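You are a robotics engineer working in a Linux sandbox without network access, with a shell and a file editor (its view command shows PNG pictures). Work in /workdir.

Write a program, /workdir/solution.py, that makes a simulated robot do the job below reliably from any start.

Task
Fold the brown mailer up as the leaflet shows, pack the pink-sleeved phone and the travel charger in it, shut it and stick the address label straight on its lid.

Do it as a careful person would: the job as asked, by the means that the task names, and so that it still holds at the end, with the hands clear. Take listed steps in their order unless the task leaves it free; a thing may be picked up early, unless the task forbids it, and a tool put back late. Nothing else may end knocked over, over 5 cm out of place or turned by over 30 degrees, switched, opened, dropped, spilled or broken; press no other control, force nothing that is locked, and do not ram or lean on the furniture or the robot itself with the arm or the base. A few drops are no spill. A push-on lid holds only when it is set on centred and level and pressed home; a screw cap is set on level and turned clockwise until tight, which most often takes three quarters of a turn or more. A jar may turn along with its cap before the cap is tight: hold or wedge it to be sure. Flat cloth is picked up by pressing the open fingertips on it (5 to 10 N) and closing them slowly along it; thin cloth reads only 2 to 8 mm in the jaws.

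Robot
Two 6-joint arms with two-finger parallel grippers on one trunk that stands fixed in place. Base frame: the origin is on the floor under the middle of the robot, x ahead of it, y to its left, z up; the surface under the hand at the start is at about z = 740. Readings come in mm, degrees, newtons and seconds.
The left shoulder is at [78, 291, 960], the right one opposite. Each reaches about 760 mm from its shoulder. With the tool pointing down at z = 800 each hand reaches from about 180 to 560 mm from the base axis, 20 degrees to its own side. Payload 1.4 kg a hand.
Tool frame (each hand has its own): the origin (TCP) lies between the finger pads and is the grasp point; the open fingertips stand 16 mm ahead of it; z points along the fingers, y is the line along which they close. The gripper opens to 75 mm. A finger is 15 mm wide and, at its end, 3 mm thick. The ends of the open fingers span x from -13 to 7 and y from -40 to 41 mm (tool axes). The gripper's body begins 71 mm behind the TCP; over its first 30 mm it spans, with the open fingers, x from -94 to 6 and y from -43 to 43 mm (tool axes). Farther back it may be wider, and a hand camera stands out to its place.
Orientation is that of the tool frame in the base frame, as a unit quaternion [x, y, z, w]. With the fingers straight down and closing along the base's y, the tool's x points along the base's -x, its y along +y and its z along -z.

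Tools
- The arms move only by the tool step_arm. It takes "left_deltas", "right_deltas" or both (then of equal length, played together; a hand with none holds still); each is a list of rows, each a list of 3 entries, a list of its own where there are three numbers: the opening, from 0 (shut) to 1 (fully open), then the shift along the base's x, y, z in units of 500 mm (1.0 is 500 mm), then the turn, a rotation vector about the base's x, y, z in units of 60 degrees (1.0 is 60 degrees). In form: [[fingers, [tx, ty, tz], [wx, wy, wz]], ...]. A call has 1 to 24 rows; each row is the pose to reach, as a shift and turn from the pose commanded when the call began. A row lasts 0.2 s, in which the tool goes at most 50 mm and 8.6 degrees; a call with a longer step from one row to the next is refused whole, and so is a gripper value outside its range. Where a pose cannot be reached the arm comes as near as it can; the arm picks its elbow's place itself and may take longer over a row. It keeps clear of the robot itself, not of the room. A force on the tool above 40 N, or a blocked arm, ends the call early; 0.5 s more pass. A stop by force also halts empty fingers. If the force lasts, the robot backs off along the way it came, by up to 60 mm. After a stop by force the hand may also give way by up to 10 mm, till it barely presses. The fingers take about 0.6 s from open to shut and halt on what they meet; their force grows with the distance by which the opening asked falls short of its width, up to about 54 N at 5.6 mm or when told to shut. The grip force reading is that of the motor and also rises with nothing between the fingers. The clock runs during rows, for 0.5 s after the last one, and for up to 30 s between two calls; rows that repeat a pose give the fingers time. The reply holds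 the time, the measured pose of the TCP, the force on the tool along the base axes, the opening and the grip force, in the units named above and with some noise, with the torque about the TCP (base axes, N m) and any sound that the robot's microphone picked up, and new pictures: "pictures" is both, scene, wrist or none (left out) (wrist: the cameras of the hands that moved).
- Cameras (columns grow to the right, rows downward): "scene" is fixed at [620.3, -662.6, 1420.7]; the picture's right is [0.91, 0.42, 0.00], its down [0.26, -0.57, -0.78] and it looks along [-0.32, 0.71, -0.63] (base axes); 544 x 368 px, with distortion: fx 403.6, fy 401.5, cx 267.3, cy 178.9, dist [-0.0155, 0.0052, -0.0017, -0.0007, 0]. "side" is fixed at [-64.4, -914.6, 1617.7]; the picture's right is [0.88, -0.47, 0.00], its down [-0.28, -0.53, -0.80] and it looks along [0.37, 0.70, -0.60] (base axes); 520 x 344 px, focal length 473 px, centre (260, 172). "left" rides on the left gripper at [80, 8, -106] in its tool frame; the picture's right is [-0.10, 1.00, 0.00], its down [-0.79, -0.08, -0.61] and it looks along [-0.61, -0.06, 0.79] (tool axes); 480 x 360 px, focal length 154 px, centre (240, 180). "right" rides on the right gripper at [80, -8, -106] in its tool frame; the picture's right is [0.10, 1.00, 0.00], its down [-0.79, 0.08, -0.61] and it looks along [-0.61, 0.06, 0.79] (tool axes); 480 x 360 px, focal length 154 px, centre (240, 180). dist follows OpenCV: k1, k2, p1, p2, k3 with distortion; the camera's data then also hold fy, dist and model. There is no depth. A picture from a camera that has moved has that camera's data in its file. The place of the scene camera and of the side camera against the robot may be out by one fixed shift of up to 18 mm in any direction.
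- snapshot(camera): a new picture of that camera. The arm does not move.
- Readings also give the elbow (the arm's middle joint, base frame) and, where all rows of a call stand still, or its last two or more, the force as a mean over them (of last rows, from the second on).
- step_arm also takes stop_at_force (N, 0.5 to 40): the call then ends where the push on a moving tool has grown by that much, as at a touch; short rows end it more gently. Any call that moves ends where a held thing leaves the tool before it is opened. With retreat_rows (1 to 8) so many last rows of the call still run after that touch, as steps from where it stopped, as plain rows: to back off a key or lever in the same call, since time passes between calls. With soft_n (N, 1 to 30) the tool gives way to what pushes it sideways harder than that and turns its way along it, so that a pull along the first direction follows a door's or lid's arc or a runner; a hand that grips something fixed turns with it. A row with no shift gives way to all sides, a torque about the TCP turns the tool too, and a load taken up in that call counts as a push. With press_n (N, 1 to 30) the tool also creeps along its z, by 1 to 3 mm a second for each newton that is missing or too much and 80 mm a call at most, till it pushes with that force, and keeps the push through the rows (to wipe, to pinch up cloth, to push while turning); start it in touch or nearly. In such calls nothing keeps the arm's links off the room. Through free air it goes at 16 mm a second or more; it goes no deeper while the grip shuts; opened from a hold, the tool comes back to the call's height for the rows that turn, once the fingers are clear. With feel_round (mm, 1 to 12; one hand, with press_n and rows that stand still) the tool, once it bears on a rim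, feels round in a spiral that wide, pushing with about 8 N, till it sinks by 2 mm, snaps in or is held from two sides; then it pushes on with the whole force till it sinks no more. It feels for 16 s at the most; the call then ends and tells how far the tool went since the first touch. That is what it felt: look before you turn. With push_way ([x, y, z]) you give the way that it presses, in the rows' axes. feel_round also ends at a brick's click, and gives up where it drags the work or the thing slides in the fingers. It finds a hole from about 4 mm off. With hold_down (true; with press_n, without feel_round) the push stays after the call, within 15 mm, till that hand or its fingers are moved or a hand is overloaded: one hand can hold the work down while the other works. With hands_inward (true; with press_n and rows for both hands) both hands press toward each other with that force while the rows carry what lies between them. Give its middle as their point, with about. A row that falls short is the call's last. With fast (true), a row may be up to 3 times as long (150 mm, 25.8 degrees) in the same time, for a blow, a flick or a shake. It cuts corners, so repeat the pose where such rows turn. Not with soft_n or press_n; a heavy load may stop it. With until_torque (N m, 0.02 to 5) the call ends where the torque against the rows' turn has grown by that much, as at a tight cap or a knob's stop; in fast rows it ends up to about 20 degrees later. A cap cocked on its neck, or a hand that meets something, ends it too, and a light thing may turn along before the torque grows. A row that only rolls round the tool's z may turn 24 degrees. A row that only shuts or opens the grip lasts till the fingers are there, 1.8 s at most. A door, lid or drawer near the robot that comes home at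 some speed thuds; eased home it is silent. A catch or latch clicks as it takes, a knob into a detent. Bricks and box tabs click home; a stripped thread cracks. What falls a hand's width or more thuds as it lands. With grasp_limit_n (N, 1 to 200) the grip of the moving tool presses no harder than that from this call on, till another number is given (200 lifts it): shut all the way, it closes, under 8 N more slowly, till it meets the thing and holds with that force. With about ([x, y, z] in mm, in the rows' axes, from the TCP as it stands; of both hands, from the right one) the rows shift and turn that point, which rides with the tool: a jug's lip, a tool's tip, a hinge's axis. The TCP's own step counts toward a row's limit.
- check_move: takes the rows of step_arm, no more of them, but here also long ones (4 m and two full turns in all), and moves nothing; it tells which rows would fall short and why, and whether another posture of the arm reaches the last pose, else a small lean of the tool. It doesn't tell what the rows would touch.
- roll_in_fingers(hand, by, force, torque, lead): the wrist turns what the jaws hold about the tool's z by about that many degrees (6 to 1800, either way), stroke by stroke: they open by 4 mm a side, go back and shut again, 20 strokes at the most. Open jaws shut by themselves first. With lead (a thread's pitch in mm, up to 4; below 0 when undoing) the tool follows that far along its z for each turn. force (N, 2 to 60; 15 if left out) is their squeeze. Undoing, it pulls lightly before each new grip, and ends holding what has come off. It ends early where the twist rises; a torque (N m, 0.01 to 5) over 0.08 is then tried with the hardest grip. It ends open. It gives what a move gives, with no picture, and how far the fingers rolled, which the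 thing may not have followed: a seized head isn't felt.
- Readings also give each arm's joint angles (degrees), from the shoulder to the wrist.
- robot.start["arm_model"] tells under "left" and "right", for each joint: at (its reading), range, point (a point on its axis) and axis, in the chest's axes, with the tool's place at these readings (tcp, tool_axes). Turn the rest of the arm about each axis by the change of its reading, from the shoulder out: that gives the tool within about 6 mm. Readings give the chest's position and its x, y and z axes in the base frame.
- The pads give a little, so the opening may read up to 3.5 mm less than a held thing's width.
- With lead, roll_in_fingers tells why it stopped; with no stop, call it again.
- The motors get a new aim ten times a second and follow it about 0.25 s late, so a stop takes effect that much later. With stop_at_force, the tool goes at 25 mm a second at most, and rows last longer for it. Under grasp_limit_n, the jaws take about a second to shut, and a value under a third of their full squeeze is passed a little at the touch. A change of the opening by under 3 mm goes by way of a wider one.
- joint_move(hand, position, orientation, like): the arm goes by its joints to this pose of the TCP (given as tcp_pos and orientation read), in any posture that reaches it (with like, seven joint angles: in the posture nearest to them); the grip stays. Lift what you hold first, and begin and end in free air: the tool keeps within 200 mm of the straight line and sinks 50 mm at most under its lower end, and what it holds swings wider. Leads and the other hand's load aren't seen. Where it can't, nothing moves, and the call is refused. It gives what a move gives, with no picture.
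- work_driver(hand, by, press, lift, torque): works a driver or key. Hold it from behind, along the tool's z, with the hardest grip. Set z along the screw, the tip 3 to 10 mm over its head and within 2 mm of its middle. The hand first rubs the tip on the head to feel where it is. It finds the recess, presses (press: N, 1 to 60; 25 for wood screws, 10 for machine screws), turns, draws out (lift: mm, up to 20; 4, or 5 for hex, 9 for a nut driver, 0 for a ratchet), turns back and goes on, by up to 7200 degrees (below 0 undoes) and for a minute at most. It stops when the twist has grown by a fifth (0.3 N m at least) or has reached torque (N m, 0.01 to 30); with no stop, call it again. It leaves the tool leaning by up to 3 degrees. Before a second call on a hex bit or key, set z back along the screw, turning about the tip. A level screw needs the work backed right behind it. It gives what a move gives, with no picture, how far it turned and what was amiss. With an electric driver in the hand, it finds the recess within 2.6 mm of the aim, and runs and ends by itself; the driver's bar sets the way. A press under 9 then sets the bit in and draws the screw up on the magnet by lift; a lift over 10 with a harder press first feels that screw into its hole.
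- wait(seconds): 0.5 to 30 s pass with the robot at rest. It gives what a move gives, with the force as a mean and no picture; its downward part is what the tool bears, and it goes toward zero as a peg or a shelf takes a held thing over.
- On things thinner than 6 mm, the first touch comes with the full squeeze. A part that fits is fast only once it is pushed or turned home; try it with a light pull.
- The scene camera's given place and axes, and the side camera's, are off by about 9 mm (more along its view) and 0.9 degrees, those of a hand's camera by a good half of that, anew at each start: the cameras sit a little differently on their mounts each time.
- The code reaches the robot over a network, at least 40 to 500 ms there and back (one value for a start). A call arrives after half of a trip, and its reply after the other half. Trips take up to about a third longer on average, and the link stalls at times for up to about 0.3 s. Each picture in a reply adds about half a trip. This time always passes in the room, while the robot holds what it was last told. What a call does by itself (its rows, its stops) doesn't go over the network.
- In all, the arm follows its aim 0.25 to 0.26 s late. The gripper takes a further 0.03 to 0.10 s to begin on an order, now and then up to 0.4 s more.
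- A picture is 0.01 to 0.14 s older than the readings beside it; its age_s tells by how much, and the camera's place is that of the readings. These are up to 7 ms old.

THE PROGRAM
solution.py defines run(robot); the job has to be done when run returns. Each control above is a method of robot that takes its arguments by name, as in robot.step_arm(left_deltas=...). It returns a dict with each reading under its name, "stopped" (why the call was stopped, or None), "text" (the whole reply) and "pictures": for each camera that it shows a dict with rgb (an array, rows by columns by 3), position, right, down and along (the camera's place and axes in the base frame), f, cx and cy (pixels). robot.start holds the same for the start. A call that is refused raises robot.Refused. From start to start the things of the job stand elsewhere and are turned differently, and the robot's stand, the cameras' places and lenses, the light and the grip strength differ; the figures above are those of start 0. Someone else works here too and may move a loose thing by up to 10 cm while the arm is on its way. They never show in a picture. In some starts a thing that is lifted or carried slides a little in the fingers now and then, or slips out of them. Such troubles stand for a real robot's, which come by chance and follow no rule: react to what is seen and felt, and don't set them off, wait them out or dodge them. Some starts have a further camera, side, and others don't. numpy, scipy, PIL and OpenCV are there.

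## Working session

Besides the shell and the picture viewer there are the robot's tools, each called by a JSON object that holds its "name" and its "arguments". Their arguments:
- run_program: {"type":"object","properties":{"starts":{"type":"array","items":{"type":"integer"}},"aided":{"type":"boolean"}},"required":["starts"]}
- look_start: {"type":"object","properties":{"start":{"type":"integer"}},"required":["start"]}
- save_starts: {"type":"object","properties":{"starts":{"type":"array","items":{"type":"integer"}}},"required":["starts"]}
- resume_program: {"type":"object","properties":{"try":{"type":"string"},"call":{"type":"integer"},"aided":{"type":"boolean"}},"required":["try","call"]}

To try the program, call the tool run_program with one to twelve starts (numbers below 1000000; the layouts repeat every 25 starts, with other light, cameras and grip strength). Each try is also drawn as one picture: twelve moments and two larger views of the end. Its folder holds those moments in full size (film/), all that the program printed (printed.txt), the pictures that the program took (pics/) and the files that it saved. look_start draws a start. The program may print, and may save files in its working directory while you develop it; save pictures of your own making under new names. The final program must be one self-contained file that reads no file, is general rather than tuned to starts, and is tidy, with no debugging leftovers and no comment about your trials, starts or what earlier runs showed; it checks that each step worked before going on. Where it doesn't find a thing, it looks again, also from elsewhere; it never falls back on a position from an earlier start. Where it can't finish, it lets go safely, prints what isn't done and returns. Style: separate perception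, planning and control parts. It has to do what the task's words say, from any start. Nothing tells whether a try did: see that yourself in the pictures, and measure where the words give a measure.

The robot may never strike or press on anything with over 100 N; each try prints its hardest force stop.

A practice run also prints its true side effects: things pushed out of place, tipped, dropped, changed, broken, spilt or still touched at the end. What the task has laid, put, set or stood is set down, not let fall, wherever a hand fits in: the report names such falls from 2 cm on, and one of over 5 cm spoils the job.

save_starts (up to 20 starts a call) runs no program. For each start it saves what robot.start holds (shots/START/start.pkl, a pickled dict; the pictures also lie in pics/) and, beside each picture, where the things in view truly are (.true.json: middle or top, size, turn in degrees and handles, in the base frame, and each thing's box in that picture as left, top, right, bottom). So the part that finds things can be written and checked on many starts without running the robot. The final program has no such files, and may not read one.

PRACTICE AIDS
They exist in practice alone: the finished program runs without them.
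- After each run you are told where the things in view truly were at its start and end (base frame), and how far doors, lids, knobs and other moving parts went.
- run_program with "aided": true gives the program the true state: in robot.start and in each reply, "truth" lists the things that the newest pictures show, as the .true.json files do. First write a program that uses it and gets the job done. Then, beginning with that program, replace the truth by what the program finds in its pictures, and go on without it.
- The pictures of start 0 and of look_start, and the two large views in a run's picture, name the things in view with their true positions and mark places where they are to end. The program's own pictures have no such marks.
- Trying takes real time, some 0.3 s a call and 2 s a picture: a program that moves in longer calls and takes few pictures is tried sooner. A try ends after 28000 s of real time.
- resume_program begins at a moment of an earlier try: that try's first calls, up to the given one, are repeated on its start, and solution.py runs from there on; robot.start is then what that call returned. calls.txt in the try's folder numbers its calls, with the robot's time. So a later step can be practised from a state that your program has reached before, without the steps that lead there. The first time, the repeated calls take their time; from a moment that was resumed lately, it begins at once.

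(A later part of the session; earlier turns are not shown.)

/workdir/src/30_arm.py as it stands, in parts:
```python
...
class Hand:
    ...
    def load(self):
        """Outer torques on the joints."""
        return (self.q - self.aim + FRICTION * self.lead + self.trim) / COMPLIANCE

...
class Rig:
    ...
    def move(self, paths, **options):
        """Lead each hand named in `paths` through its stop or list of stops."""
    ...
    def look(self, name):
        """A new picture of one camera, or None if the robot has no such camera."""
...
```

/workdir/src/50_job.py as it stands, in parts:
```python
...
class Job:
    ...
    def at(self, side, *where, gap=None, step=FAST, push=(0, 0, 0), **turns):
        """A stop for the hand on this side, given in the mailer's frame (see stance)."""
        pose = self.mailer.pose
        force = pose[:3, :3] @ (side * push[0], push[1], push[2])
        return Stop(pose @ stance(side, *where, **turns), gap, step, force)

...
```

```bash
cd /workdir && cat src/30_arm.py src/40_plan.py
```

```text
# ============================================================================ arm control

JOINTS = [0, 1, 3, 4, 5, 6]                                     # the third reading is a fixed joint
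COMPLIANCE = np.array([0.72, 0.72, 0.72, 5.4, 5.4, 5.4])        # motor control, degrees per N m
FLEX = np.array([0.05, 0.05, 0.05, 0.75, 0.75, 0.75])           # beyond the motor, degrees per N m
SAG = np.array([0.0, 0.05, 0.05, 0.65, 1.3, 0.0])               # the same under the gripper's own weight
FRICTION = np.array([0.18, 0.45, 0.42, 0.28, 0.3, 0.3])         # degrees by which a joint trails
TIP = shift(4.5, 0, 17.5)                                       # between the fingertips, in the tool frame
OPEN = 75.0
FAST, BRISK, SLOW = 40.0, 15.0, 5.0                             # mm per row

Stop = namedtuple("Stop", "pose gap step push", defaults=(None, FAST, (0, 0, 0)))
Stop.__doc__ = "A fingertip pose to reach, the opening, the pace, and the force (N) to exert there."


class Trouble(Exception):
    """A step did not go as planned."""


def blend(a, b, share):
    pose = turn(share * turn_of(b @ inv(a))) @ a
    pose[:3, 3] = a[:3, 3] + share * (b[:3, 3] - a[:3, 3])
    return pose


def difference(a, b):
    """Shift and turn that lead from pose b to pose a."""
    return np.concatenate([a[:3, 3] - b[:3, 3], turn_of(a @ inv(b))])


class Arm:
    """Kinematics of one arm, both as its motors read them and as calibrated."""

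    SLACK = np.array([3.0] * 6 + [15, 15, 8, 0.4, 0.4, 1.5] + [4, 4, 4, 0.5, 0.5, 0.5])

    def __init__(self, hand, start):
        model = start["arm_model"][hand]
        chest = shift(*start["chest position"])
        chest[:3, :3] = Rotation.from_matrix(np.transpose(start["chest axes"])).as_matrix()
        self.hand = hand
        self.zero = np.array(model["at"])[JOINTS]
        self.limits = np.array(model["range"])[JOINTS].T
        self.points = apply(chest, np.array(model["point"])[JOINTS])
        self.axes = unit(np.array(model["axis"])[JOINTS]) @ chest[:3, :3].T
        self.tool = shift(*model["tcp"])
        self.tool[:3, :3] = Rotation.from_matrix(np.transpose(model["tool_axes"])).as_matrix()
        self.tool = chest @ self.tool
        self.set_errors(np.zeros(18))

    def set_errors(self, errors):
        """Joint offsets, the error of the arm's foot and that of the camera's mount."""
        self.errors = errors
        self.foot = nudge(errors[6:12], self.points[0])
        self.mount = nudge(errors[12:], np.zeros(3))

    def chain(self, q):
        """Tool pose as read, with each joint's place and axis."""
        pose, points, axes = np.eye(4), np.empty((6, 3)), np.empty((6, 3))
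        for k in range(6):
            points[k], axes[k] = pose[:3, :3] @ self.points[k] + pose[:3, 3], pose[:3, :3] @ self.axes[k]
            step = turn(self.axes[k] * (q[k] - self.zero[k]))
            step[:3, 3] = self.points[k] - step[:3, :3] @ self.points[k]
            pose = pose @ step
        return pose @ self.tool, points, axes

    def levers(self, q):
        """Joint torques (N m) per newton on the fingertip, one row for each joint."""
        pose, points, axes = self.chain(q)
        return np.cross(axes, (pose @ TIP)[:3, 3] - points) / 1000

    def tip(self, q, load=0.0):
        """True fingertip pose at these motor angles, with `load` as outer torques on the joints."""
        pose, points, axes = self.chain(q)
        weight = np.cross(axes, apply(pose, (0, 0, -80)) - points)[:, 2] * -0.008
        return self.foot @ self.chain(q + self.errors[:6] + SAG * weight + FLEX * load)[0] @ TIP

    def camera(self, q, read, load=0.0):
        """True pose of the hand's camera, given its pose as read."""
        return self.tip(q, load) @ inv(self.chain(q)[0] @ TIP) @ read @ self.mount

    def solve(self, goal, q, forward=None):
        """Motor angles near q that give this fingertip pose, and how far they miss it."""
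        forward = forward or self.tip
        for _ in range(25):
            miss = difference(goal, forward(q))
            if np.abs(miss).max() < 0.05:
                break
            pose, points, axes = self.chain(q)
            slope = np.vstack([np.radians(np.cross(axes, (pose @ TIP)[:3, 3] - points)).T, axes.T])
            change = np.linalg.solve(slope.T @ slope + 0.002 * np.eye(6), slope.T @ miss)
            q = np.clip(q + change * min(1, 30 / np.abs(change).max()), *self.limits)
        return q, np.abs(miss).max()

    def calibrate(self, sightings, fingertips):
        """Fit the errors to camera poses found in pictures and to the fingertips seen in them.

        A sighting is (motor angles, camera pose as read, view with the pose found, its covariance).
        """
        q, read, view, _ = sightings[0]
        nominal = inv(self.chain(q)[0]) @ read
        floor = np.diag([0.6 ** 2] * 3 + [0.2 ** 2] * 3)
        weights = [np.linalg.cholesky(np.linalg.inv(cover + floor)).T for *_, cover in sightings]

        def misses(errors):
            self.set_errors(errors)
            out = []
            for (q, read, view, _), weight in zip(sightings, weights):
                change = view.pose @ inv(self.camera(q, read))
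                out.append(weight @ np.concatenate([apply(change, view.pivot) - view.pivot, turn_of(change)]))
            return np.array(out)

        def residuals(errors):
            seen = misses(errors).ravel()
            tips = (view.project(SEEN_FINGERTIPS, nominal @ self.mount) - fingertips) / 0.5
            return np.concatenate([seen, tips.ravel(), errors / self.SLACK])

        errors = self.errors
        for loss in ("soft_l1", "cauchy"):
            errors = least_squares(residuals, errors, loss=loss, f_scale=2.0, x_scale=self.SLACK, ftol=1e-4).x
        return np.sqrt(np.mean(misses(errors) ** 2, axis=1))


class Hand:
    """What one arm was told and what it reads."""

    def __init__(self, name, start):
        self.name, self.arm = name, Arm(name, start)
        self.read(start)
        self.opening = self.gap
        self.forget_aim()

    def read(self, reply):
        pose = shift(*reply[f"{self.name}_tcp_pos"])
        pose[:3, :3] = Rotation.from_quat(reply[f"{self.name}_orientation"]).as_matrix()
        q = np.array(reply[f"{self.name}_joint angles"])[JOINTS]
        self.q = self.arm.solve(pose @ TIP, q, lambda a: self.arm.chain(a)[0] @ TIP)[0]
        self.gap = reply[f"{self.name}_finger_gap"]

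    def forget_aim(self):
        """Take the motors' aim to be where they stand."""
        self.aim, self.plan, self.lead, self.trim = self.q.copy(), self.q.copy(), np.zeros(6), np.zeros(6)
        self.goal, self.push = self.arm.tip(self.q), np.zeros(3)

    @property
    def load(self):
        """Outer torques on the joints."""
        return (self.q - self.aim + FRICTION * self.lead + self.trim) / COMPLIANCE

    @property
    def pose(self):
        return self.arm.tip(self.q, self.load)

    @property
    def place(self):
        return self.pose[:3, 3]

    @property
    def force(self):
        """Force that the fingertip exerts, from how far the joints trail their aim."""
        weight = COMPLIANCE / FRICTION
        return -np.linalg.lstsq(self.arm.levers(self.q) * weight[:, None], self.load * weight, rcond=None)[0]

    def rows(self, stops):
        """Aims and openings, row by row, that lead through these stops."""
        rows, goal, push, plan, lead, opening = [], self.goal, self.push, self.plan, self.lead, self.opening
        if any(stop.step >= FAST for stop in stops):
            self.trim = np.zeros(6)
        for stop in stops:
            way = difference(stop.pose, goal)
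            travel = np.linalg.norm(way[:3]) + 4 * np.linalg.norm(stop.push - push)
            count = int(max(1, np.ceil(travel / stop.step), np.ceil(np.linalg.norm(way[3:]) / 7)))
            for share in np.arange(1, count + 1) / count:
                force = push + share * (stop.push - push)
                torque = self.arm.levers(plan) @ force
                q, miss = self.arm.solve(blend(goal, stop.pose, share), plan, lambda a: self.arm.tip(a, -torque))
                if miss > 3:
                    raise Trouble(f"the {self.name} hand cannot reach {np.round(stop.pose[:3, 3])}")
                lead, plan = np.clip(lead + (q - plan) / 0.1, -1, 1), q
                aim = np.clip(q + FRICTION * lead + self.trim + COMPLIANCE * torque, *self.arm.limits)
                rows.append((aim, opening if stop.gap is None else opening + share * (stop.gap - opening)))
            goal, push, opening = stop.pose, np.array(stop.push, float), rows[-1][1]
        return rows, (goal, push, plan, lead)

    def deltas(self, rows):
        start = self.arm.chain(self.aim)[0]
        ways = [difference(self.arm.chain(aim)[0], start) for aim, _ in rows]
        return [[float(np.clip(gap / OPEN, 0, 1)), (way[:3] / 500).tolist(), (way[3:] / 60).tolist()]
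                for way, (_, gap) in zip(ways, rows)]


class Rig:
    """Both hands and the cameras."""

    def __init__(self, robot):
        self.robot = robot
        self.hands = {name: Hand(name, robot.start) for name in HANDS}
        self.heard = ""

    def __getitem__(self, name):
        return self.hands[name]

    def _take(self, reply):
        for hand in self.hands.values():
            hand.read(reply)
        self.heard += reply["text"]
        return reply

    def move(self, paths, **options):
        """Lead each hand named in `paths` through its stop or list of stops."""
        plans = {name: self[name].rows([s] if isinstance(s, Stop) else s) for name, s in paths.items()}
        count = max(len(rows) for rows, _ in plans.values())
        for first in range(0, count, 24):
            part = {name: (rows + rows[-1:] * count)[first:min(first + 24, count)] for name, (rows, _) in plans.items()}
            deltas = {f"{name}_deltas": self[name].deltas(rows) for name, rows in part.items()}
            reply = self._take(self.robot.step_arm(**deltas, **options))
            for name, rows in part.items():
                self[name].aim, self[name].opening = rows[-1]
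            if reply["stopped"] or "short" in reply["text"] or "reach" in reply["text"]:
                for name in paths:
                    self[name].forget_aim()
                raise Trouble(reply["stopped"] or "a hand fell short of its goal")
        for name, (_, end) in plans.items():
            hand = self[name]
            hand.goal, hand.push, hand.plan, hand.lead = end

    def anchor(self, name):
        """In free air: give the motors an aim that is known exactly."""
        hand = self[name]
        pose = hand.arm.chain(hand.q)[0]
        hand.forget_aim()
        self._take(self.robot.joint_move(hand=name, position=pose[:3, 3].tolist(),
                                         orientation=Rotation.from_matrix(pose[:3, :3]).as_quat().tolist()))

    def settle(self, *names, within=1.2):
        """In free air: make up for what the joints' friction left undone."""
        for _ in range(3):
            off = [self[name] for name in names if np.linalg.norm(self[name].place - self[name].goal[:3, 3]) > within]
            for hand in off:
                short = hand.plan - hand.q
                onward = (hand.aim - hand.q) * np.sign(short) > 0.6 * FRICTION
                needed = np.abs(short) > 0.06
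                hand.trim = np.where(needed, np.where(onward, hand.trim + short, 0), hand.trim)
                hand.lead = np.where(needed & ~onward, np.sign(short), hand.lead)
            if off:
                self.move({hand.name: Stop(hand.goal, step=SLOW) for hand in off})

    def trace(self, name, stops, limit=12.0):
        """Follow the stops one call at a time, each time adding the force that the work resists with.

        A stop's own push is kept as it is; the felt force is added across it only.
        """
        hand = self[name]
        for stop in stops:
            way = unit(stop.push)
            force = hand.force - way * (way @ hand.force)
            force *= min(1, limit / max(np.linalg.norm(force), 1e-6))
            self.move({name: stop._replace(push=force + stop.push)})

    def look(self, name):
        """A new picture of one camera, or None if the robot has no such camera."""
        try:
            picture = self.robot.snapshot(camera=name)["pictures"][name]
        except self.robot.Refused:
            return None
        view = View(name, picture)
        if name in HANDS:
            hand = self[name]
            view.read, view.q = view.pose, hand.q
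            view.pose = hand.arm.camera(hand.q, view.read, hand.load)
            view.pivot, view.slack = hand.place, np.array([1.2] * 3 + [0.3] * 3)
        return view


# ============================================================================ planning

UPRIGHT = np.array([[0, -1, 0, 0], [-1, 0, 0, 0], [0, 0, -1, 0], [0, 0, 0, 1.0]])
FACING_ROBOT = -90.0        # the mailer's yaw with its front wall toward the robot


def stance(side, u, v, z, heading=0.0, pitch=0.0, roll=0.0, finger=0.0):
    """Fingertip pose in the mailer's frame, given as for its right side and mirrored for the left.

    Upright, the fingers point down and close along u, with the camera toward the front. Roll leans
    the hand outward, pitch leans it to the front, heading turns it so that it looks inward.
    The point given lies `finger` mm from the middle toward the outer finger.
    """
    return (shift(side * u, v, z) @ rz(side * heading) @ rx(pitch) @ ry(side * roll)
            @ shift(-side * finger, 0, 0) @ UPRIGHT)


CALIBRATION_STANCES = [        # u, v, z, heading, pitch, roll
    (170, 20, 90, 10, -5, 45), (90, 70, 60, -10, -10, 40), (30, -10, 80, 0, 20, 5), (70, -60, 60, 55, 15, 10),
    (120, -20, 70, 85, -15, -10), (100, -90, 70, 35, 20, 35), (130, -40, 120, -15, 10, 0),
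]


def front_arc(angle, radius, behind=0.0):
    """(v, z) of a point of the front wall, or one `behind` its middle plane, at this fold angle."""
    return (-HALF_V - radius * cosd(angle) - behind * sind(angle),
            CARD / 2 + radius * sind(angle) - behind * cosd(angle))
```

```bash
cd /workdir && cat src/50_job.py src/dev.py src/x4.py mk.py dv.py mont.py
```

```text
# ============================================================================ the job

class Job:
    def __init__(self, robot):
        self.rig = Rig(robot)
        self.mailer = None

    def at(self, side, *where, gap=None, step=FAST, push=(0, 0, 0), **turns):
        """A stop for the hand on this side, given in the mailer's frame (see stance)."""
        pose = self.mailer.pose
        force = pose[:3, :3] @ (side * push[0], push[1], push[2])
        return Stop(pose @ stance(side, *where, **turns), gap, step, force)

    def calibrate(self):
        """Learn each arm's errors from its views of the flat blank."""
        self.park(-1, 1)
        for side, name in SIDE_HAND.items():
            hand, sightings = self.rig[name], []
            for where in CALIBRATION_STANCES:
                self.rig.move({name: self.at(side, *where, gap=OPEN)})
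                view = self.rig.look(name)
                view.slack = np.array([10.0] * 3 + [4.0] * 3)
                fit = Fit([view], self.mailer, (0, 0, 0), reaches=(25, 18, 12, 7, 4, 3, 3))
                if fit.inliers > 60 and fit.share > 0.75:
                    sightings.append((view.q, view.read, view, fit.covariance[3:, 3:]))
            misses = hand.arm.calibrate(sightings, find_fingertips([s[2] for s in sightings]))
            hand.goal = hand.arm.tip(hand.plan)
            self.park(side)

    def park(self, *sides):
        self.rig.move({SIDE_HAND[side]: self.at(side, 210, -40, 150, 10, 5, 10) for side in sides})

    def hold(self, side, u, v, force=15.0, turns=(0, 10, 25)):
        """Press the blank down with the shut fingers."""
        self.rig.move({SIDE_HAND[side]: [self.at(side, u, v, 90, *turns, gap=0),
                                         self.at(side, u, v, 10, *turns, step=BRISK),
                                         self.at(side, u, v, CARD, *turns, step=SLOW, push=(0, 0, -force))]})

    def lift_off(self, side, height=90.0):
        hand = self.rig[SIDE_HAND[side]]
        here = hand.pose
        self.rig.move({hand.name: [Stop(here, None, BRISK), Stop(shift(0, 0, height) @ here, None, BRISK)]})

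    def catch_edge(self, side, stop_at, push):
        """Set a finger pad against the edge of a flap that lies flat.

        stop_at(out, z, ...) gives the stop with the fingertip `out` mm off the edge at height z.
        """
        hand = self.rig[SIDE_HAND[side]]
        edge = stop_at(0, 0).pose[:3, 3]
        outward = stop_at(1, 0).pose[:3, 3] - edge
        for attempt in range(3):
            self.rig.move({hand.name: [stop_at(5 + attempt, 20, step=BRISK), stop_at(5 + attempt, 6, step=SLOW)]})
            self.rig.settle(hand.name)
            self.rig.move({hand.name: stop_at(5 + attempt, -attempt * 0.7, step=2)})
            floor = hand.place[2] - edge[2]
            tell(self, 'down', hand.name)
            for rise in (0, 1, 2, 3):
                self.rig.move({hand.name: stop_at(-2, floor + rise - attempt * 0.7, step=2.5, push=push)})
                out = (hand.place - edge) @ outward
                tell(self, 'in %.1f z %.1f' % (out, hand.place[2] - edge[2]), hand.name)
                if out < 0.5:
                    break
            if -5.5 < out < 0.5:
                return
        raise Trouble("could not catch the edge of a flap")


import pickle, base64, zlib, time
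np.set_printoptions(precision=1,suppress=True,linewidth=200)
class Spy:
    def __init__(s,robot):
        s.r=robot;s.start=robot.start;s.Refused=robot.Refused;s.log=[];s.truth={};s.n=N0;s.tag='';s.rig=None;s.note('start',{},robot.start)
    def note(s,f,k,o):
        for t in (o.get('truth') or []): s.truth[t['name']]=t
        s.log.append(dict(f=f,n=s.n,tag=s.tag,o=o))
    def __getattr__(s,f):
        def call(**k):
            s.n+=1;o=getattr(s.r,f)(**k);s.note(f,k,o)
            extra=[l for l in o['text'].split('\n') if l and not l.startswith(('stops so','t:','left_','right_','chest','left joints','right joints','truth','picture'))]
            if extra and f!='snapshot': print('  #%d'%s.n,f,' / '.join(extra)[:220])
            return o
        return call
    def box(s):
        b=s.truth['brown mailer'];return [*b['centre'][:2],b['yaw']]
    def angles(s):
        sh=lambda n:''.join(w[0] for w in n.split()[2:]) if n!='brown mailer lid' else 'lid'
        b=s.truth.get('brown mailer',{})
        return '%s %s t%s '%(b.get('centre'),b.get('yaw'),b.get('tilt'))+' '.join('%s=%.0f'%(sh(n),t['now']) for n,t in s.truth.items() if 'now' in t and abs(t['now'])>0.9)
def checkpoint(job,name):
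    r=job.rig.robot;job.rig.robot=None;job.rig.heard=''
    def plain(x):
        if isinstance(x,dict): return {k:plain(v) for k,v in x.items()}
        if type(x).__module__==Rig.__module__ and hasattr(x,'__dict__') and not isinstance(x,tuple): return ('@',type(x).__name__,plain(x.__dict__))
        return x
    pickle.dump(dict(n=r.n,job=plain(job),truth=r.truth),open(f'cp_{name}.pkl','wb'));job.rig.robot=r
    print('CP',name,r.n)
def restore(spy):
    def build(x):
        if isinstance(x,dict): return {k:build(v) for k,v in x.items()}
        if isinstance(x,tuple) and len(x)==3 and isinstance(x[0],str) and x[0]=='@':
            o=object.__new__(globals()[x[1]]);o.__dict__.update(build(x[2]));return o
        return x
    d=pickle.loads(zlib.decompress(base64.b64decode(STATE)));job=build(d['job']);job.rig.robot=spy;spy.truth=d['truth'];return job
def tell(job,tag,*names,pic=None):
    r=job.rig.robot;r.tag=tag
    if pic: [r.snapshot(camera=c) for c in pic.split()]
    B=inv(job.mailer.pose);s=tag
    for h in names:
        H=job.rig[h];s+=f' {h[0]}{apply(B,H.place)} e{B[:3,:3]@(H.place-H.goal[:3,3])} F{B[:3,:3]@H.force} g{H.gap:.0f}'
    print(s,'|',r.angles() if pic else '')
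    r.log[-1]['tips']={h:(job.rig[h].pose,job.rig[h].gap) for h in HANDS}
def run(robot):
    spy=Spy(robot);t=time.time()
    try: experiment(restore(spy) if STATE else Job(spy),spy)
    except Exception:
        import traceback;print(traceback.format_exc()[-900:])
    pickle.dump(spy.log,open('log.pkl','wb'));print('calls',spy.n,'real %.0f'%(time.time()-t))
def experiment(job,r):
    G=job.rig;h='right'
    job.hold(-1,10,35,25,(0,0,35))
    def A(v,z,lean=10,gap=40,**k): return job.at(1,50,v,z,90,0,-lean,finger=-gap/2,gap=gap,**k)
    def P(a,rad,tan): return (0,rad*cosd(a)+tan*sind(a),-rad*sind(a)+tan*cosd(a))
    G.move({h:[A(-120,60),A(-120,6,step=BRISK)]});G.settle(h)
    G.move({h:[A(-120,0,step=2),A(-113,0,step=2.5,push=(0,3,-1)),A(-113,0,step=6,push=(0,11,-1))]});tell(job,'in',h)
    G.move({h:[A(*front_arc(a,57,1),step=3,push=P(a,rad,t)) for a,rad,t in((2,11,1),(8,11,3),(16,10,3.3),(30,7,3.3),(45,4,3.3))]});tell(job,'a45',h,pic=h)
    for a,rad in ((55,52),(65,46),(75,44),(85,44),(100,44),(115,44),(130,44),(145,44),(155,44),(165,44),(168,44)):
        G.trace(h,[A(*front_arc(a,rad,3),lean=15,step=SLOW)]);a in(55,75,100,130,155,168) and tell(job,f'a{a}',h,pic=h)
    G.move({h:[A(*front_arc(a,44,6),step=10) for a in (150,130,110,90,75)]+[A(-80,90,step=BRISK)]});tell(job,'rest',h,pic=h)
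    checkpoint(job,'front')
    for a in (70,50,30,10):
        B=lambda v,z,**k: job.at(1,75,v,z,90,10,0,gap=0,**k)
        G.move({h:[B(-30,90),B(-30,45)]})
        G.trace(h,[B(*front_arc(b,45,-5),step=SLOW) for b in list(range(80,a,-15))+[a,a]]);tell(job,f'rev{a}',h,pic=h)
        G.move({h:[B(*front_arc(b,45,-8),step=10) for b in range(a,120,20)]+[B(-30,90)]});tell(job,'rest',pic=h)
import sys,glob,pickle,zlib,base64
# mk.py EXP [RUN CP]: build solution.py from the modules, the dev harness and an experiment
src=''.join(open(f).read() for f in sorted(glob.glob('src/[0-9]*.py')))
if sys.argv[1]!='final':
    st,n='',0
    if len(sys.argv)>2:
        r=sys.argv[2].split('_');d=sorted(glob.glob(f'runs/{int(r[0]):03d}_*{r[1] if r[1:] else ""}'))[0];b=open(f'{d}/cp_{sys.argv[3]}.pkl','rb').read();st=base64.b64encode(zlib.compress(b)).decode();n=pickle.loads(b)['n'];print('resume',d[5:],n)
    src+=open('src/dev.py').read()+f'\nSTATE="{st}"\nN0={n}\n'+open(f'src/{sys.argv[1]}.py').read()
compile(src,'solution.py','exec');open('solution.py','w').write(src)
import pickle,glob
for f in ['00_head','10_model','20_see']: exec(open(f'/workdir/src/{f}.py').read())
np.set_printoptions(precision=1,suppress=True,linewidth=200)
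def rlog(n,s=None): return pickle.load(open(sorted(glob.glob(f'/workdir/runs/{n:03d}_start{"*" if s is None else s}'))[0]+'/log.pkl','rb'))
def tool(o,h):
    T=shift(*o[h+'_tcp_pos']);T[:3,:3]=Rotation.from_quat(o[h+'_orientation']).as_matrix();return T
def draw(view,mailer,con=None,k=2):
    I=cv2.resize((255*(view.rgb[...,::-1]/255.)**.75).astype(np.uint8),None,fx=k,fy=k,interpolation=cv2.INTER_CUBIC)
    P=lambda p:tuple(np.round(((p+.5)*k-.5)*8).astype(int).tolist())
    for ol in mailer.outlines():
        for a,b in zip(ol,np.roll(ol,-1,0)):
            pts=a+(b-a)*np.linspace(0,1,12)[:,None];ok=view.sees(pts,-100);px=view.project(pts[ok])
            for p,q in zip(px,px[1:]): cv2.line(I,P(p),P(q),(255,80,0),1,cv2.LINE_AA,3)
    if con is not None:
        for p in con.edges[con.found]: cv2.circle(I,P(p),10,(0,0,255),-1,cv2.LINE_AA,3)
    return I[::-1,::-1].copy() if view.name in HANDS else I
def sheet(ims,cols,f='/workdir/v/a.png'):
    h=max(i.shape[0] for i in ims);w=max(i.shape[1] for i in ims)
    ims=[np.pad(i,((0,h-i.shape[0]),(0,w-i.shape[1]),(0,0))) for i in ims]
    while len(ims)%cols: ims.append(ims[0]*0)
    cv2.imwrite(f,np.vstack([np.hstack(ims[k:k+cols]) for k in range(0,len(ims),cols)]))
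import cv2,numpy as np,glob,sys
# usage: mont.py run cols scale [crop x0,y0,x1,y1] pattern...
run=sorted(glob.glob(f'runs/{int(sys.argv[1]):03d}_*'))[0];cols=int(sys.argv[2]);sc=float(sys.argv[3]);a=sys.argv[4:];crop=None
if a[0].count(',')==3: crop=list(map(int,a[0].split(',')));a=a[1:]
fs=[]
for p in a: fs+=sorted(glob.glob(f'{run}/{p}.png' if '/' in p else f'{run}/pics/{p}.png'))
ims=[]
for f in fs:
    i=cv2.imread(f)
    if 'left' in f or 'right' in f: i=i[::-1,::-1]
    if crop: i=i[crop[1]:crop[3],crop[0]:crop[2]]
    i=(255*(i/255.)**0.75).astype(np.uint8)
    i=cv2.resize(i,None,fx=sc,fy=sc,interpolation=cv2.INTER_CUBIC if sc>1 else cv2.INTER_AREA)
    cv2.putText(i,f.split('/')[-1][:-4],(3,14),0,0.5,(0,255,255),1);ims.append(i)
h=max(i.shape[0] for i in ims);w=max(i.shape[1] for i in ims)
ims=[np.pad(i,((0,h-i.shape[0]),(0,w-i.shape[1]),(0,0))) for i in ims]
while len(ims)%cols: ims.append(ims[0]*0)
cv2.imwrite('v/a.png',np.vstack([np.hstack(ims[k:k+cols]) for k in range(0,len(ims),cols)]));print(len(fs))
```

View /workdir/v/leaflet.png

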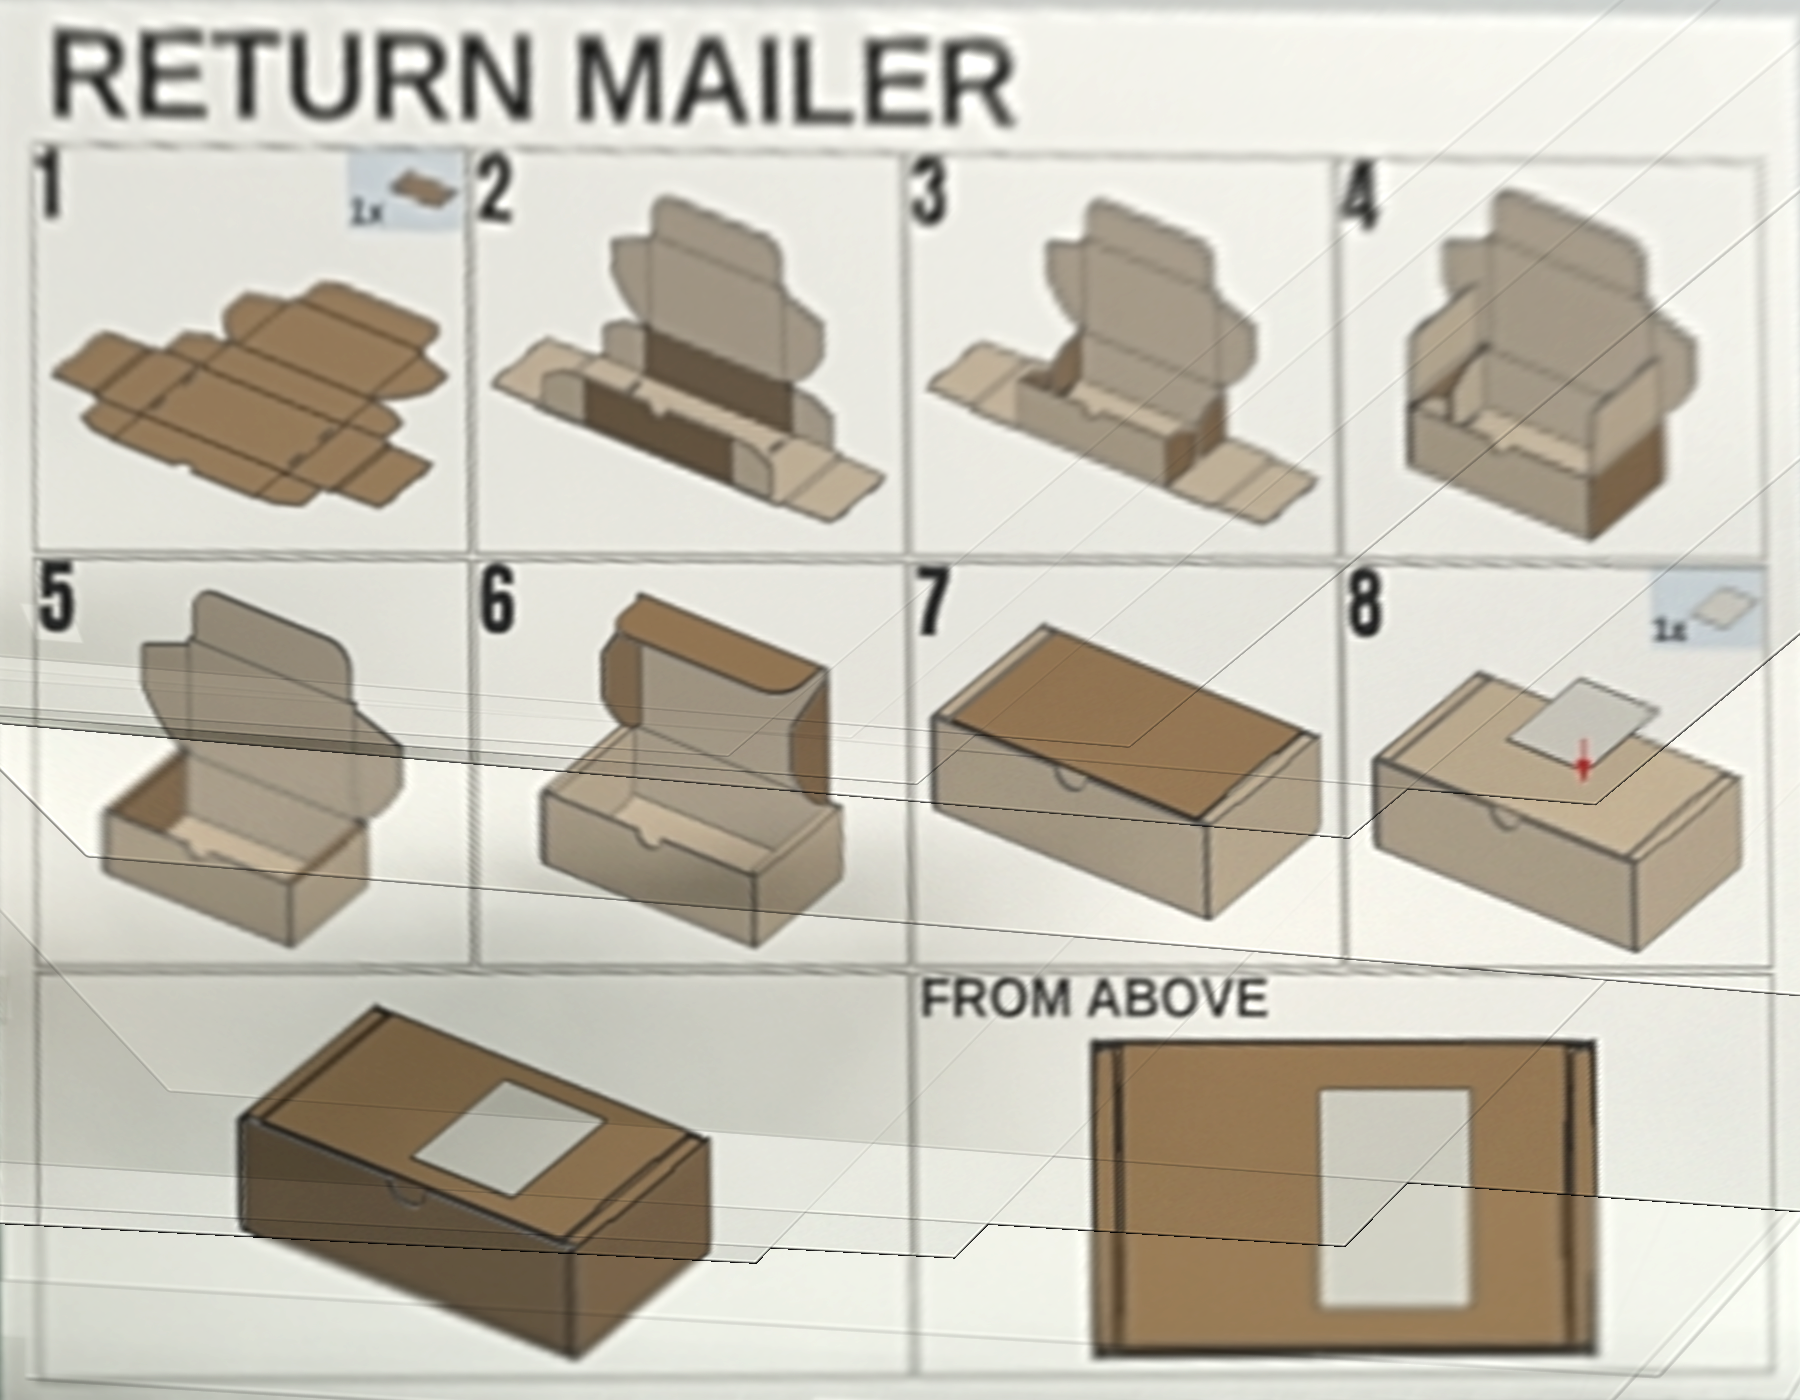

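View /workdir/start0/pics/000_scene.png

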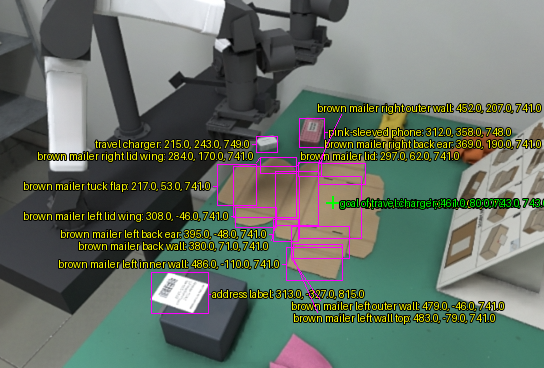

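```bash
cd /workdir && cat src/x5.py; tail -30 runs/020_start2/printed.txt; tail -30 runs/019_start2/printed.txt; python3 -c "
import json,glob
f=glob.glob('shots/2/pics/*scene*.true.json')[0]
d=json.load(open(f))
print(type(d))
for t in (d if isinstance(d,list) else d['things']): print(t)
"
```

```text
def experiment(job,r):
    G=job.rig;h='right'
    job.hold(-1,60,30,25)
    B=inv(job.mailer.pose)
    for lean,F,fz in [(0,5,1),(10,5,1),(20,5,2),(10,8,2),(25,8,3)]:
        gap=40
        def A(v,z,**k): return job.at(1,70,v,z,90,0,-lean,finger=-gap/2,gap=gap,**k)
        lo=lambda:apply(B@G[h].pose,(0,gap/2,0))[1:]
        try:
            G.move({h:[A(-120,30),A(-120,6,step=SLOW)]});G.settle(h)
            G.move({h:A(-120,0,step=2)});s=f'{lean,F,fz}: {lo()}'
            G.move({h:[A(-113,0,step=2.5,push=(0,3,-1)),A(-113,0,step=4,push=(0,F,-1))]});s+=f' in{lo()} {(B[:3,:3]@G[h].force)[1:]}'
            for z in (2,5,8):
                G.move({h:A(-112.5,z,step=2.5,push=(0,F,fz))});s+=f' up{lo()} {(B[:3,:3]@G[h].force)[1:]}'
            r.snapshot(camera=h);print(s,r.angles())
            G.move({h:[A(-124,12,step=SLOW),A(-124,30)]})
            if r.truth['brown mailer front wall']['now']>2:
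                G.move({h:[A(-105,30),A(-105,3,step=SLOW,push=(0,0,-5)),A(-105,30,step=SLOW)]})
        except Trouble as e: print(e)
in r[ 50.4 -97.1   3.2] e[ 0.4 -3.8 -0.3] F[-0. 12. -2.] g41 | 
a45 r[ 38.2 -43.6  56.6] e[-11.8  34.2  12. ] F[ 0.   0.3 -0.6] g40 | [396.0, -31.0, 741.0] -90.0 t0 
a55 r[ 51.4 -68.8  47.3] e[ 1.4  0.7 -0.3] F[ 0.1 -0.6  0.3] g40 | [396.0, -31.0, 741.0] -90.0 t0 
a75 r[ 49.4 -52.6  48.8] e[-0.6 -1.1  0.4] F[0.1 0.2 0.2] g40 | [396.0, -31.0, 741.0] -90.0 t0 
a100 r[ 49.5 -33.1  51.5] e[-0.5 -0.6  1. ] F[ 0.5  0.5 -0.9] g40 | [396.0, -31.0, 741.0] -90.0 t0 
a130 r[48.  -9.5 40.7] e[-2.   1.7 -1.7] F[ 0.1 -0.   0.2] g40 | [396.0, -31.0, 741.0] -90.0 t0 
a155 r[51.7  1.  28.3] e[ 1.7 -0.4  0.3] F[0.  0.1 0.3] g40 | [396.0, -31.0, 741.0] -90.0 t0 
a168 r[47.9  8.3 22.7] e[-2.1  3.   3.9] F[ 0.   0.5 -1.2] g40 | [396.0, -31.0, 741.0] -90.0 t0 
rest r[ 49.8 -59.7  95.4] e[-0.2  0.6  2. ] F[-0.   0.3 -1.4] g40 | [396.0, -31.0, 741.0] -90.0 t0 
CP front 62
rev70 r[ 75.8 -69.   45.8] e[ 0.8 -1.8  0.3] F[-0.   0.  -0.5] g0 | [396.0, -31.0, 741.0] -90.0 t0 
rest | [396.0, -31.0, 741.0] -90.0 t0 
rev50 r[ 75.4 -81.9  39.9] e[ 0.4 -0.3  0.7] F[ 0.2  0.1 -0.3] g0 | [396.0, -31.0, 741.0] -90.0 t0 
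rest | [396.0, -31.0, 741.0] -90.0 t0 
rev30 r[ 76.6 -95.9  26.8] e[ 1.6 -3.  -1.5] F[ 0.  -0.4  0.9] g0 | [396.0, -31.0, 741.0] -90.0 t0 
rest | [396.0, -31.0, 741.0] -90.0 t0 
rev10 r[ 74.9 -99.4  12.4] e[-0.1  0.6 -1.8] F[-0.2 -0.1  1.7] g0 | [396.0, -31.0, 741.0] -90.0 t0 
rest | [396.0, -31.0, 741.0] -90.0 t0 
calls 98 real 113
(0, 5, 1): [-122.7    2.7] in[-115.5    3.2] [ 5.5 -3.7] up[-73.4  10.1] [ 0.6 -1.8] up[-71.5  13.2] [ 0.2 -1.1] up[-71.8  16.3] [ 0.2 -1.3] [395.0, -31.0, 741.0] -90.0 t0 
(10, 5, 1): [-120.4    0.2] in[-114.5    0.3] [ 5.7 -2.4] up[-114.6    2.5] [5.8 0.2] up[-114.3    5.2] [5.5 0.8] up[-79.1  20.9] [ 1.1 -0.4] [396.0, -31.0, 741.0] -90.0 t0 
(20, 5, 2): [-121.9    0.9] in[-113.6    0.6] [ 6.2 -3.2] up[-114.1    3.1] [6.3 0.6] up[-85.9  18.7] [ 2.3 -0.5] up[-79.5  24.7] [ 0.8 -0.4] [396.0, -31.0, 741.0] -89.0 t0 
(10, 8, 2): [-123.4   -0. ] in[-114.8    0.2] [ 7.9 -1.1] up[-111.6    2.7] [7.4 2.3] up[-111.6    4.4] [7.1 3.1] up[-111.3    7.4] [6.9 3.4] [398.0, -32.0, 741.0] -88.0 t0 fw=7
(25, 8, 3): [-121.     1.1] in[-110.2    0.7] [ 7.7 -0.7] up[-63.8  33.8] [ 2.1 -1.9] up[-63.1  34.1] [ 0.5 -0.4] up[-62.8  37.8] [ 0.4 -0.5] [398.0, -32.0, 741.0] -88.0 t0 
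calls 89 real 95
<class 'dict'>
{'name': 'brown mailer', 'centre': [395.0, -31.0, 741.0], 'size': [196.0, 113.0, 3.0], 'yaw': -90.0, 'tilt': 0, 'foot_top_z': [740.0, 743.0], 'box': [179, 154, 246, 204]}
{'name': 'pink-sleeved phone', 'centre': [289.0, 353.0, 748.0], 'size': [132.0, 57.0, 17.0], 'yaw': 93.0, 'tilt': 0, 'foot_top_z': [740.0, 757.0], 'box': [307, 196, 353, 230]}
{'name': 'brown mailer inside', 'top': [399.0, -31.0, 743.0], 'size': [152.0, 86.0], 'yaw': -90.0}
{'name': 'travel charger', 'centre': [466.0, 368.0, 749.0], 'size': [56.0, 38.0, 19.0], 'yaw': -29.0, 'tilt': 0, 'foot_top_z': [740.0, 759.0], 'box': [292, 249, 314, 270]}
{'name': 'address label', 'centre': [326.0, -352.0, 815.0], 'size': [60.0, 80.0, 0.0], 'yaw': -87.0, 'tilt': 0, 'foot_top_z': [814.0, 816.0], 'box': [139, 101, 165, 120]}
{'name': 'brown mailer front wall', 'centre': [310.0, -31.0, 741.0], 'moves': 'turns', 'axis': [0.0, 1.0, 0.0], 'pivot': [339.0, -31.0, 741.0], 'now': 0.0, 'shut_open': [90.0, 0.0], 'box': [202, 144, 256, 180]}
{'name': 'brown mailer right front ear', 'centre': [311.0, -151.0, 741.0], 'handles': [[315.0, -171.0, 741.0]], 'moves': 'turns', 'axis': [-1.0, 0.0, 0.0], 'pivot': [309.0, -126.0, 741.0], 'now': -0.0, 'shut_open': [90.0, 0.0], 'box': [192, 140, 213, 153]}
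{'name': 'brown mailer right outer wall', 'centre': [396.0, -159.0, 741.0], 'moves': 'turns', 'axis': [-1.0, 0.0, 0.0], 'pivot': [396.0, -129.0, 741.0], 'now': -0.0, 'shut_open': [90.0, 0.0], 'box': [166, 145, 202, 175]}
{'name': 'brown mailer right wall top', 'centre': [396.0, -191.0, 741.0], 'moves': 'turns', 'axis': [-1.0, 0.0, 0.0], 'pivot': [396.0, -187.0, 741.0], 'now': 0.0, 'shut_open': [90.0, 0.0], 'box': [166, 146, 188, 166]}
{'name': 'brown mailer left front ear', 'centre': [311.0, 88.0, 741.0], 'handles': [[315.0, 108.0, 741.0]], 'moves': 'turns', 'axis': [1.0, 0.0, 0.0], 'pivot': [309.0, 63.0, 741.0], 'now': -0.0, 'shut_open': [90.0, 0.0], 'box': [246, 169, 265, 186]}
{'name': 'brown mailer right inner wall', 'centre': [396.0, -223.0, 741.0], 'handles': [[396.0, -244.0, 741.0]], 'moves': 'turns', 'axis': [-1.0, 0.0, 0.0], 'pivot': [396.0, -194.0, 741.0], 'now': 0.0, 'shut_open': [90.0, 0.0], 'box': [155, 139, 187, 165]}
{'name': 'brown mailer back wall', 'centre': [481.0, -31.0, 741.0], 'moves': 'turns', 'axis': [0.0, -1.0, 0.0], 'pivot': [452.0, -31.0, 741.0], 'now': -0.0, 'shut_open': [90.0, 0.0], 'box': [167, 176, 224, 217]}
{'name': 'brown mailer left inner wall', 'centre': [395.0, 161.0, 741.0], 'handles': [[395.0, 181.0, 741.0]], 'moves': 'turns', 'axis': [1.0, 0.0, 0.0], 'pivot': [395.0, 132.0, 741.0], 'now': 0.0, 'shut_open': [90.0, 0.0], 'box': [241, 191, 275, 222]}
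{'name': 'brown mailer right back ear', 'centre': [480.0, -151.0, 741.0], 'handles': [[476.0, -170.0, 741.0]], 'moves': 'turns', 'axis': [-1.0, 0.0, 0.0], 'pivot': [482.0, -126.0, 741.0], 'now': 0.0, 'shut_open': [90.0, 0.0], 'box': [160, 170, 179, 186]}
{'name': 'brown mailer left wall top', 'centre': [395.0, 129.0, 741.0], 'moves': 'turns', 'axis': [1.0, 0.0, 0.0], 'pivot': [395.0, 125.0, 741.0], 'now': 0.0, 'shut_open': [90.0, 0.0], 'box': [240, 189, 261, 214]}
{'name': 'brown mailer left outer wall', 'centre': [395.0, 96.0, 741.0], 'moves': 'turns', 'axis': [1.0, 0.0, 0.0], 'pivot': [395.0, 67.0, 741.0], 'now': -0.0, 'shut_open': [90.0, 0.0], 'box': [224, 180, 261, 214]}
```

```bash
cd /workdir && ls runs/020_start2 runs/020_start2/film; python3 - <<'E'
import cv2,glob
fs=sorted(glob.glob('runs/020_start2/film/*.png'))
print([(f[-22:],cv2.imread(f).shape) for f in fs])
E
```

```text
runs/020_start2:
calls.txt
cp_front.pkl
film
film.png
log.pkl
pics
printed.txt
solution.py

runs/020_start2/film:
00_54s.png
01_65s.png
02_72s.png
03_85s.png
04_91s.png
05_104s.png
06_112s.png
07_127s.png
08_134s.png
09_149s.png
10_159s.png
11_168s.png
[('start2/film/00_54s.png', (400, 640, 3)), ('start2/film/01_65s.png', (400, 640, 3)), ('start2/film/02_72s.png', (400, 640, 3)), ('start2/film/03_85s.png', (400, 640, 3)), ('start2/film/04_91s.png', (400, 640, 3)), ('tart2/film/05_104s.png', (400, 640, 3)), ('tart2/film/06_112s.png', (400, 640, 3)), ('tart2/film/07_127s.png', (400, 640, 3)), ('tart2/film/08_134s.png', (400, 640, 3)), ('tart2/film/09_149s.png', (400, 640, 3)), ('tart2/film/10_159s.png', (400, 640, 3)), ('tart2/film/11_168s.png', (400, 640, 3))]
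```

View /workdir/runs/020_start2/film.png

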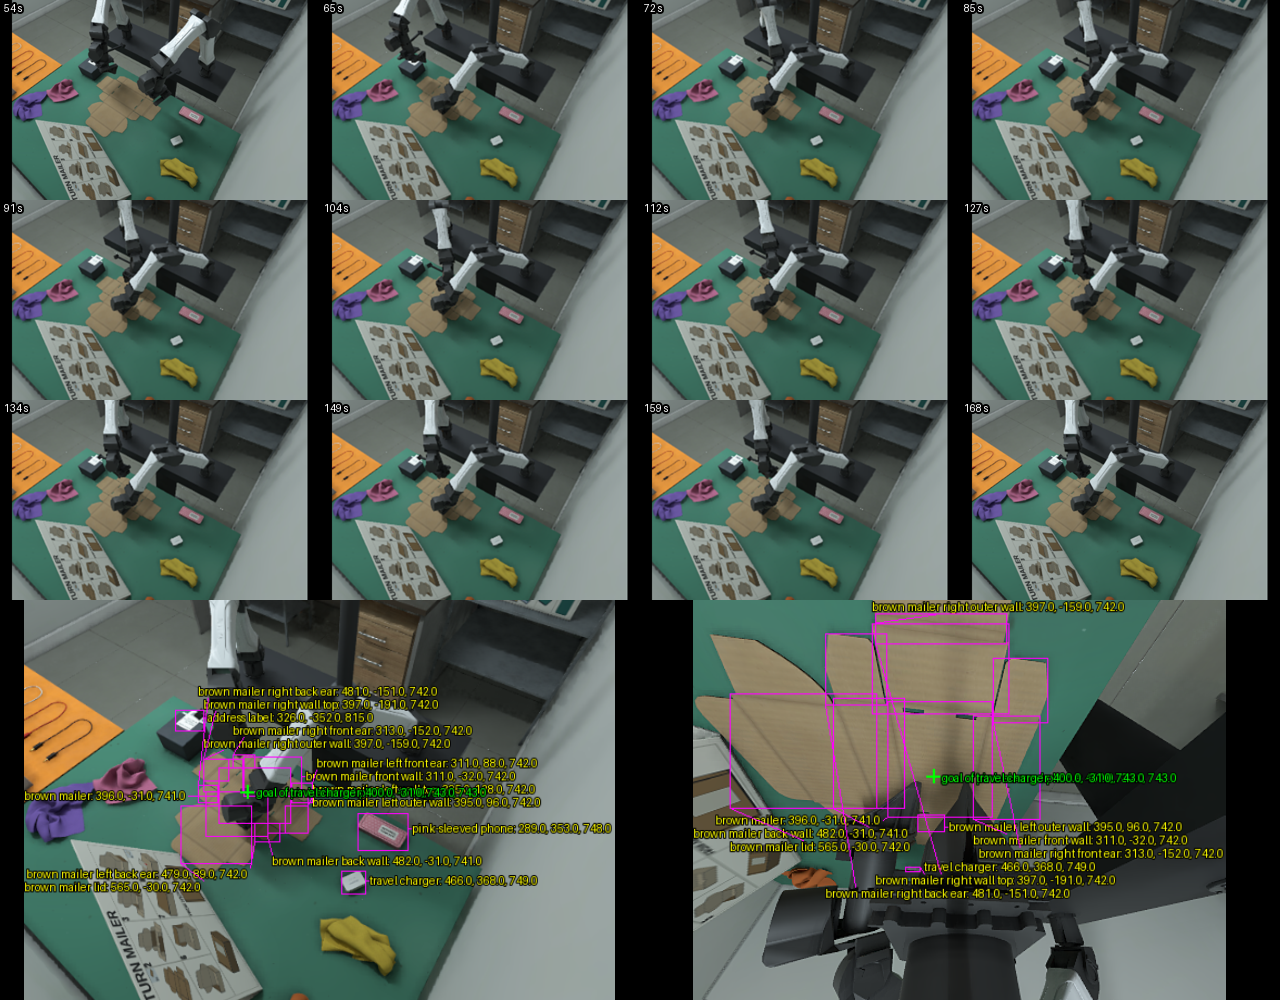

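```bash
cd /workdir && cat > src/x6.py <<'E'
def experiment(job,r):
    G=job.rig;out=[]
    G.move({'left':job.at(-1,95,-60,130,90,50,0,gap=75)})
    for head,gap in ((0,0),(0,75),(45,75),(90,75),(90,0),(135,0)):
        try:
            G.move({'right':job.at(1,45,-10,50,head,0,0,gap=gap)})
        except Trouble as e: print(e)
        v=G.look('left');out.append((v.rgb,v.pose,v.focal,v.centre,G['right'].pose,gap))
    pickle.dump(out,open('hull.pkl','wb'))
E
python3 mk.py x6 14 cal
```

```text
resume 014_start2 33
```

{"name": "resume_program", "arguments": {"try": "014_start2", "call": 33}}

```text
start 2: the program ran to its end; ended at 81 s after 13 calls; force stops 0; side effects: none; picture: runs/021_start2/film.png
truly, at the start (base frame, mm): brown mailer middle [395.0, -31.0, 741.0], turned -90.0 degrees; pink-sleeved phone middle [289.0, 353.0, 748.0], turned 93.0 degrees; brown mailer inside top [399.0, -31.0, 743.0], turned -90.0 degrees; travel charger middle [466.0, 368.0, 749.0], turned -29.0 degrees; address label middle [326.0, -352.0, 815.0], turned -87.0 degrees; brown mailer front wall middle [310.0, -31.0, 741.0], turned to 0.0 degrees (shut 90.0, open 0.0); brown mailer right front ear middle [311.0, -151.0, 741.0], turned to -0.0 degrees (shut 90.0, open 0.0); brown mailer right outer wall middle [396.0, -159.0, 741.0], turned to -0.0 degrees (shut 90.0, open 0.0); brown mailer right wall top middle [396.0, -191.0, 741.0], turned to 0.0 degrees (shut 90.0, open 0.0); brown mailer left front ear middle [311.0, 88.0, 741.0], turned to -0.0 degrees (shut 90.0, open 0.0); brown mailer right inner wall middle [396.0, -223.0, 741.0], turned to 0.0 degrees (shut 90.0, open 0.0); brown mailer back wall middle [481.0, -31.0, 741.0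], turned to -0.0 degrees (shut 90.0, open 0.0); brown mailer left inner wall middle [395.0, 161.0, 741.0], turned to 0.0 degrees (shut 90.0, open 0.0); brown mailer right back ear middle [480.0, -151.0, 741.0], turned to 0.0 degrees (shut 90.0, open 0.0); brown mailer left wall top middle [395.0, 129.0, 741.0], turned to 0.0 degrees (shut 90.0, open 0.0); brown mailer left outer wall middle [395.0, 96.0, 741.0], turned to -0.0 degrees (shut 90.0, open 0.0)
truly, at the end (base frame, mm): brown mailer middle [395.0, -31.0, 741.0], turned -90.0 degrees; pink-sleeved phone middle [289.0, 353.0, 748.0], turned 93.0 degrees; brown mailer inside top [399.0, -31.0, 743.0], turned -90.0 degrees; travel charger middle [466.0, 368.0, 749.0], turned -29.0 degrees; address label middle [326.0, -352.0, 815.0], turned -87.0 degrees; brown mailer right outer wall middle [396.0, -159.0, 741.0], turned to -0.0 degrees (shut 90.0, open 0.0); brown mailer front wall middle [310.0, -31.0, 741.0], turned to 0.0 degrees (shut 90.0, open 0.0); brown mailer right front ear middle [311.0, -151.0, 741.0], turned to -0.0 degrees (shut 90.0, open 0.0); brown mailer back wall middle [481.0, -31.0, 741.0], turned to -0.0 degrees (shut 90.0, open 0.0); brown mailer right wall top middle [396.0, -191.0, 741.0], turned to 0.0 degrees (shut 90.0, open 0.0); brown mailer right back ear middle [480.0, -151.0, 741.0], turned to 0.0 degrees (shut 90.0, open 0.0); brown mailer left front ear middle [311.0, 88.0, 741.0], turned to -0.0 degrees (shut 90.0, open 0.0); brown mailer left outer wall middle [395.0, 96.0, 741.0], turned to -0.0 degrees (shut 90.0, open 0.0); brown mailer right inner wall middle [396.0, -223.0, 741.0], turned to 0.0 degrees (shut 90.0, open 0.0); brown mailer left wall top middle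 [395.0, 129.0, 741.0], turned to 0.0 degrees (shut 90.0, open 0.0); brown mailer left inner wall middle [395.0, 161.0, 741.0], turned to 0.0 degrees (shut 90.0, open 0.0)
truly, parts that move: brown mailer front wall turns from 90 (shut) to 0 (open) degrees: 0 at the start, 0 to 0 on the way, 0 at the end; brown mailer right front ear turns from 90 (shut) to 0 (open) degrees: -0 at the start, -0 to -0 on the way, -0 at the end; brown mailer right outer wall turns from 90 (shut) to 0 (open) degrees: -0 at the start, -0 to -0 on the way, -0 at the end; brown mailer right wall top turns from 90 (shut) to 0 (open) degrees: 0 at the start, 0 to 0 on the way, 0 at the end; brown mailer left front ear turns from 90 (shut) to 0 (open) degrees: -0 at the start, -0 to -0 on the way, -0 at the end; brown mailer right inner wall turns from 90 (shut) to 0 (open) degrees: 0 at the start, 0 to 0 on the way, 0 at the end; brown mailer back wall turns from 90 (shut) to 0 (open) degrees: -0 at the start, -0 to -0 on the way, -0 at the end; brown mailer left inner wall turns from 90 (shut) to 0 (open) degrees: 0 at the start, 0 to 0 on the way, 0 at the end
calls 46 real 16
```

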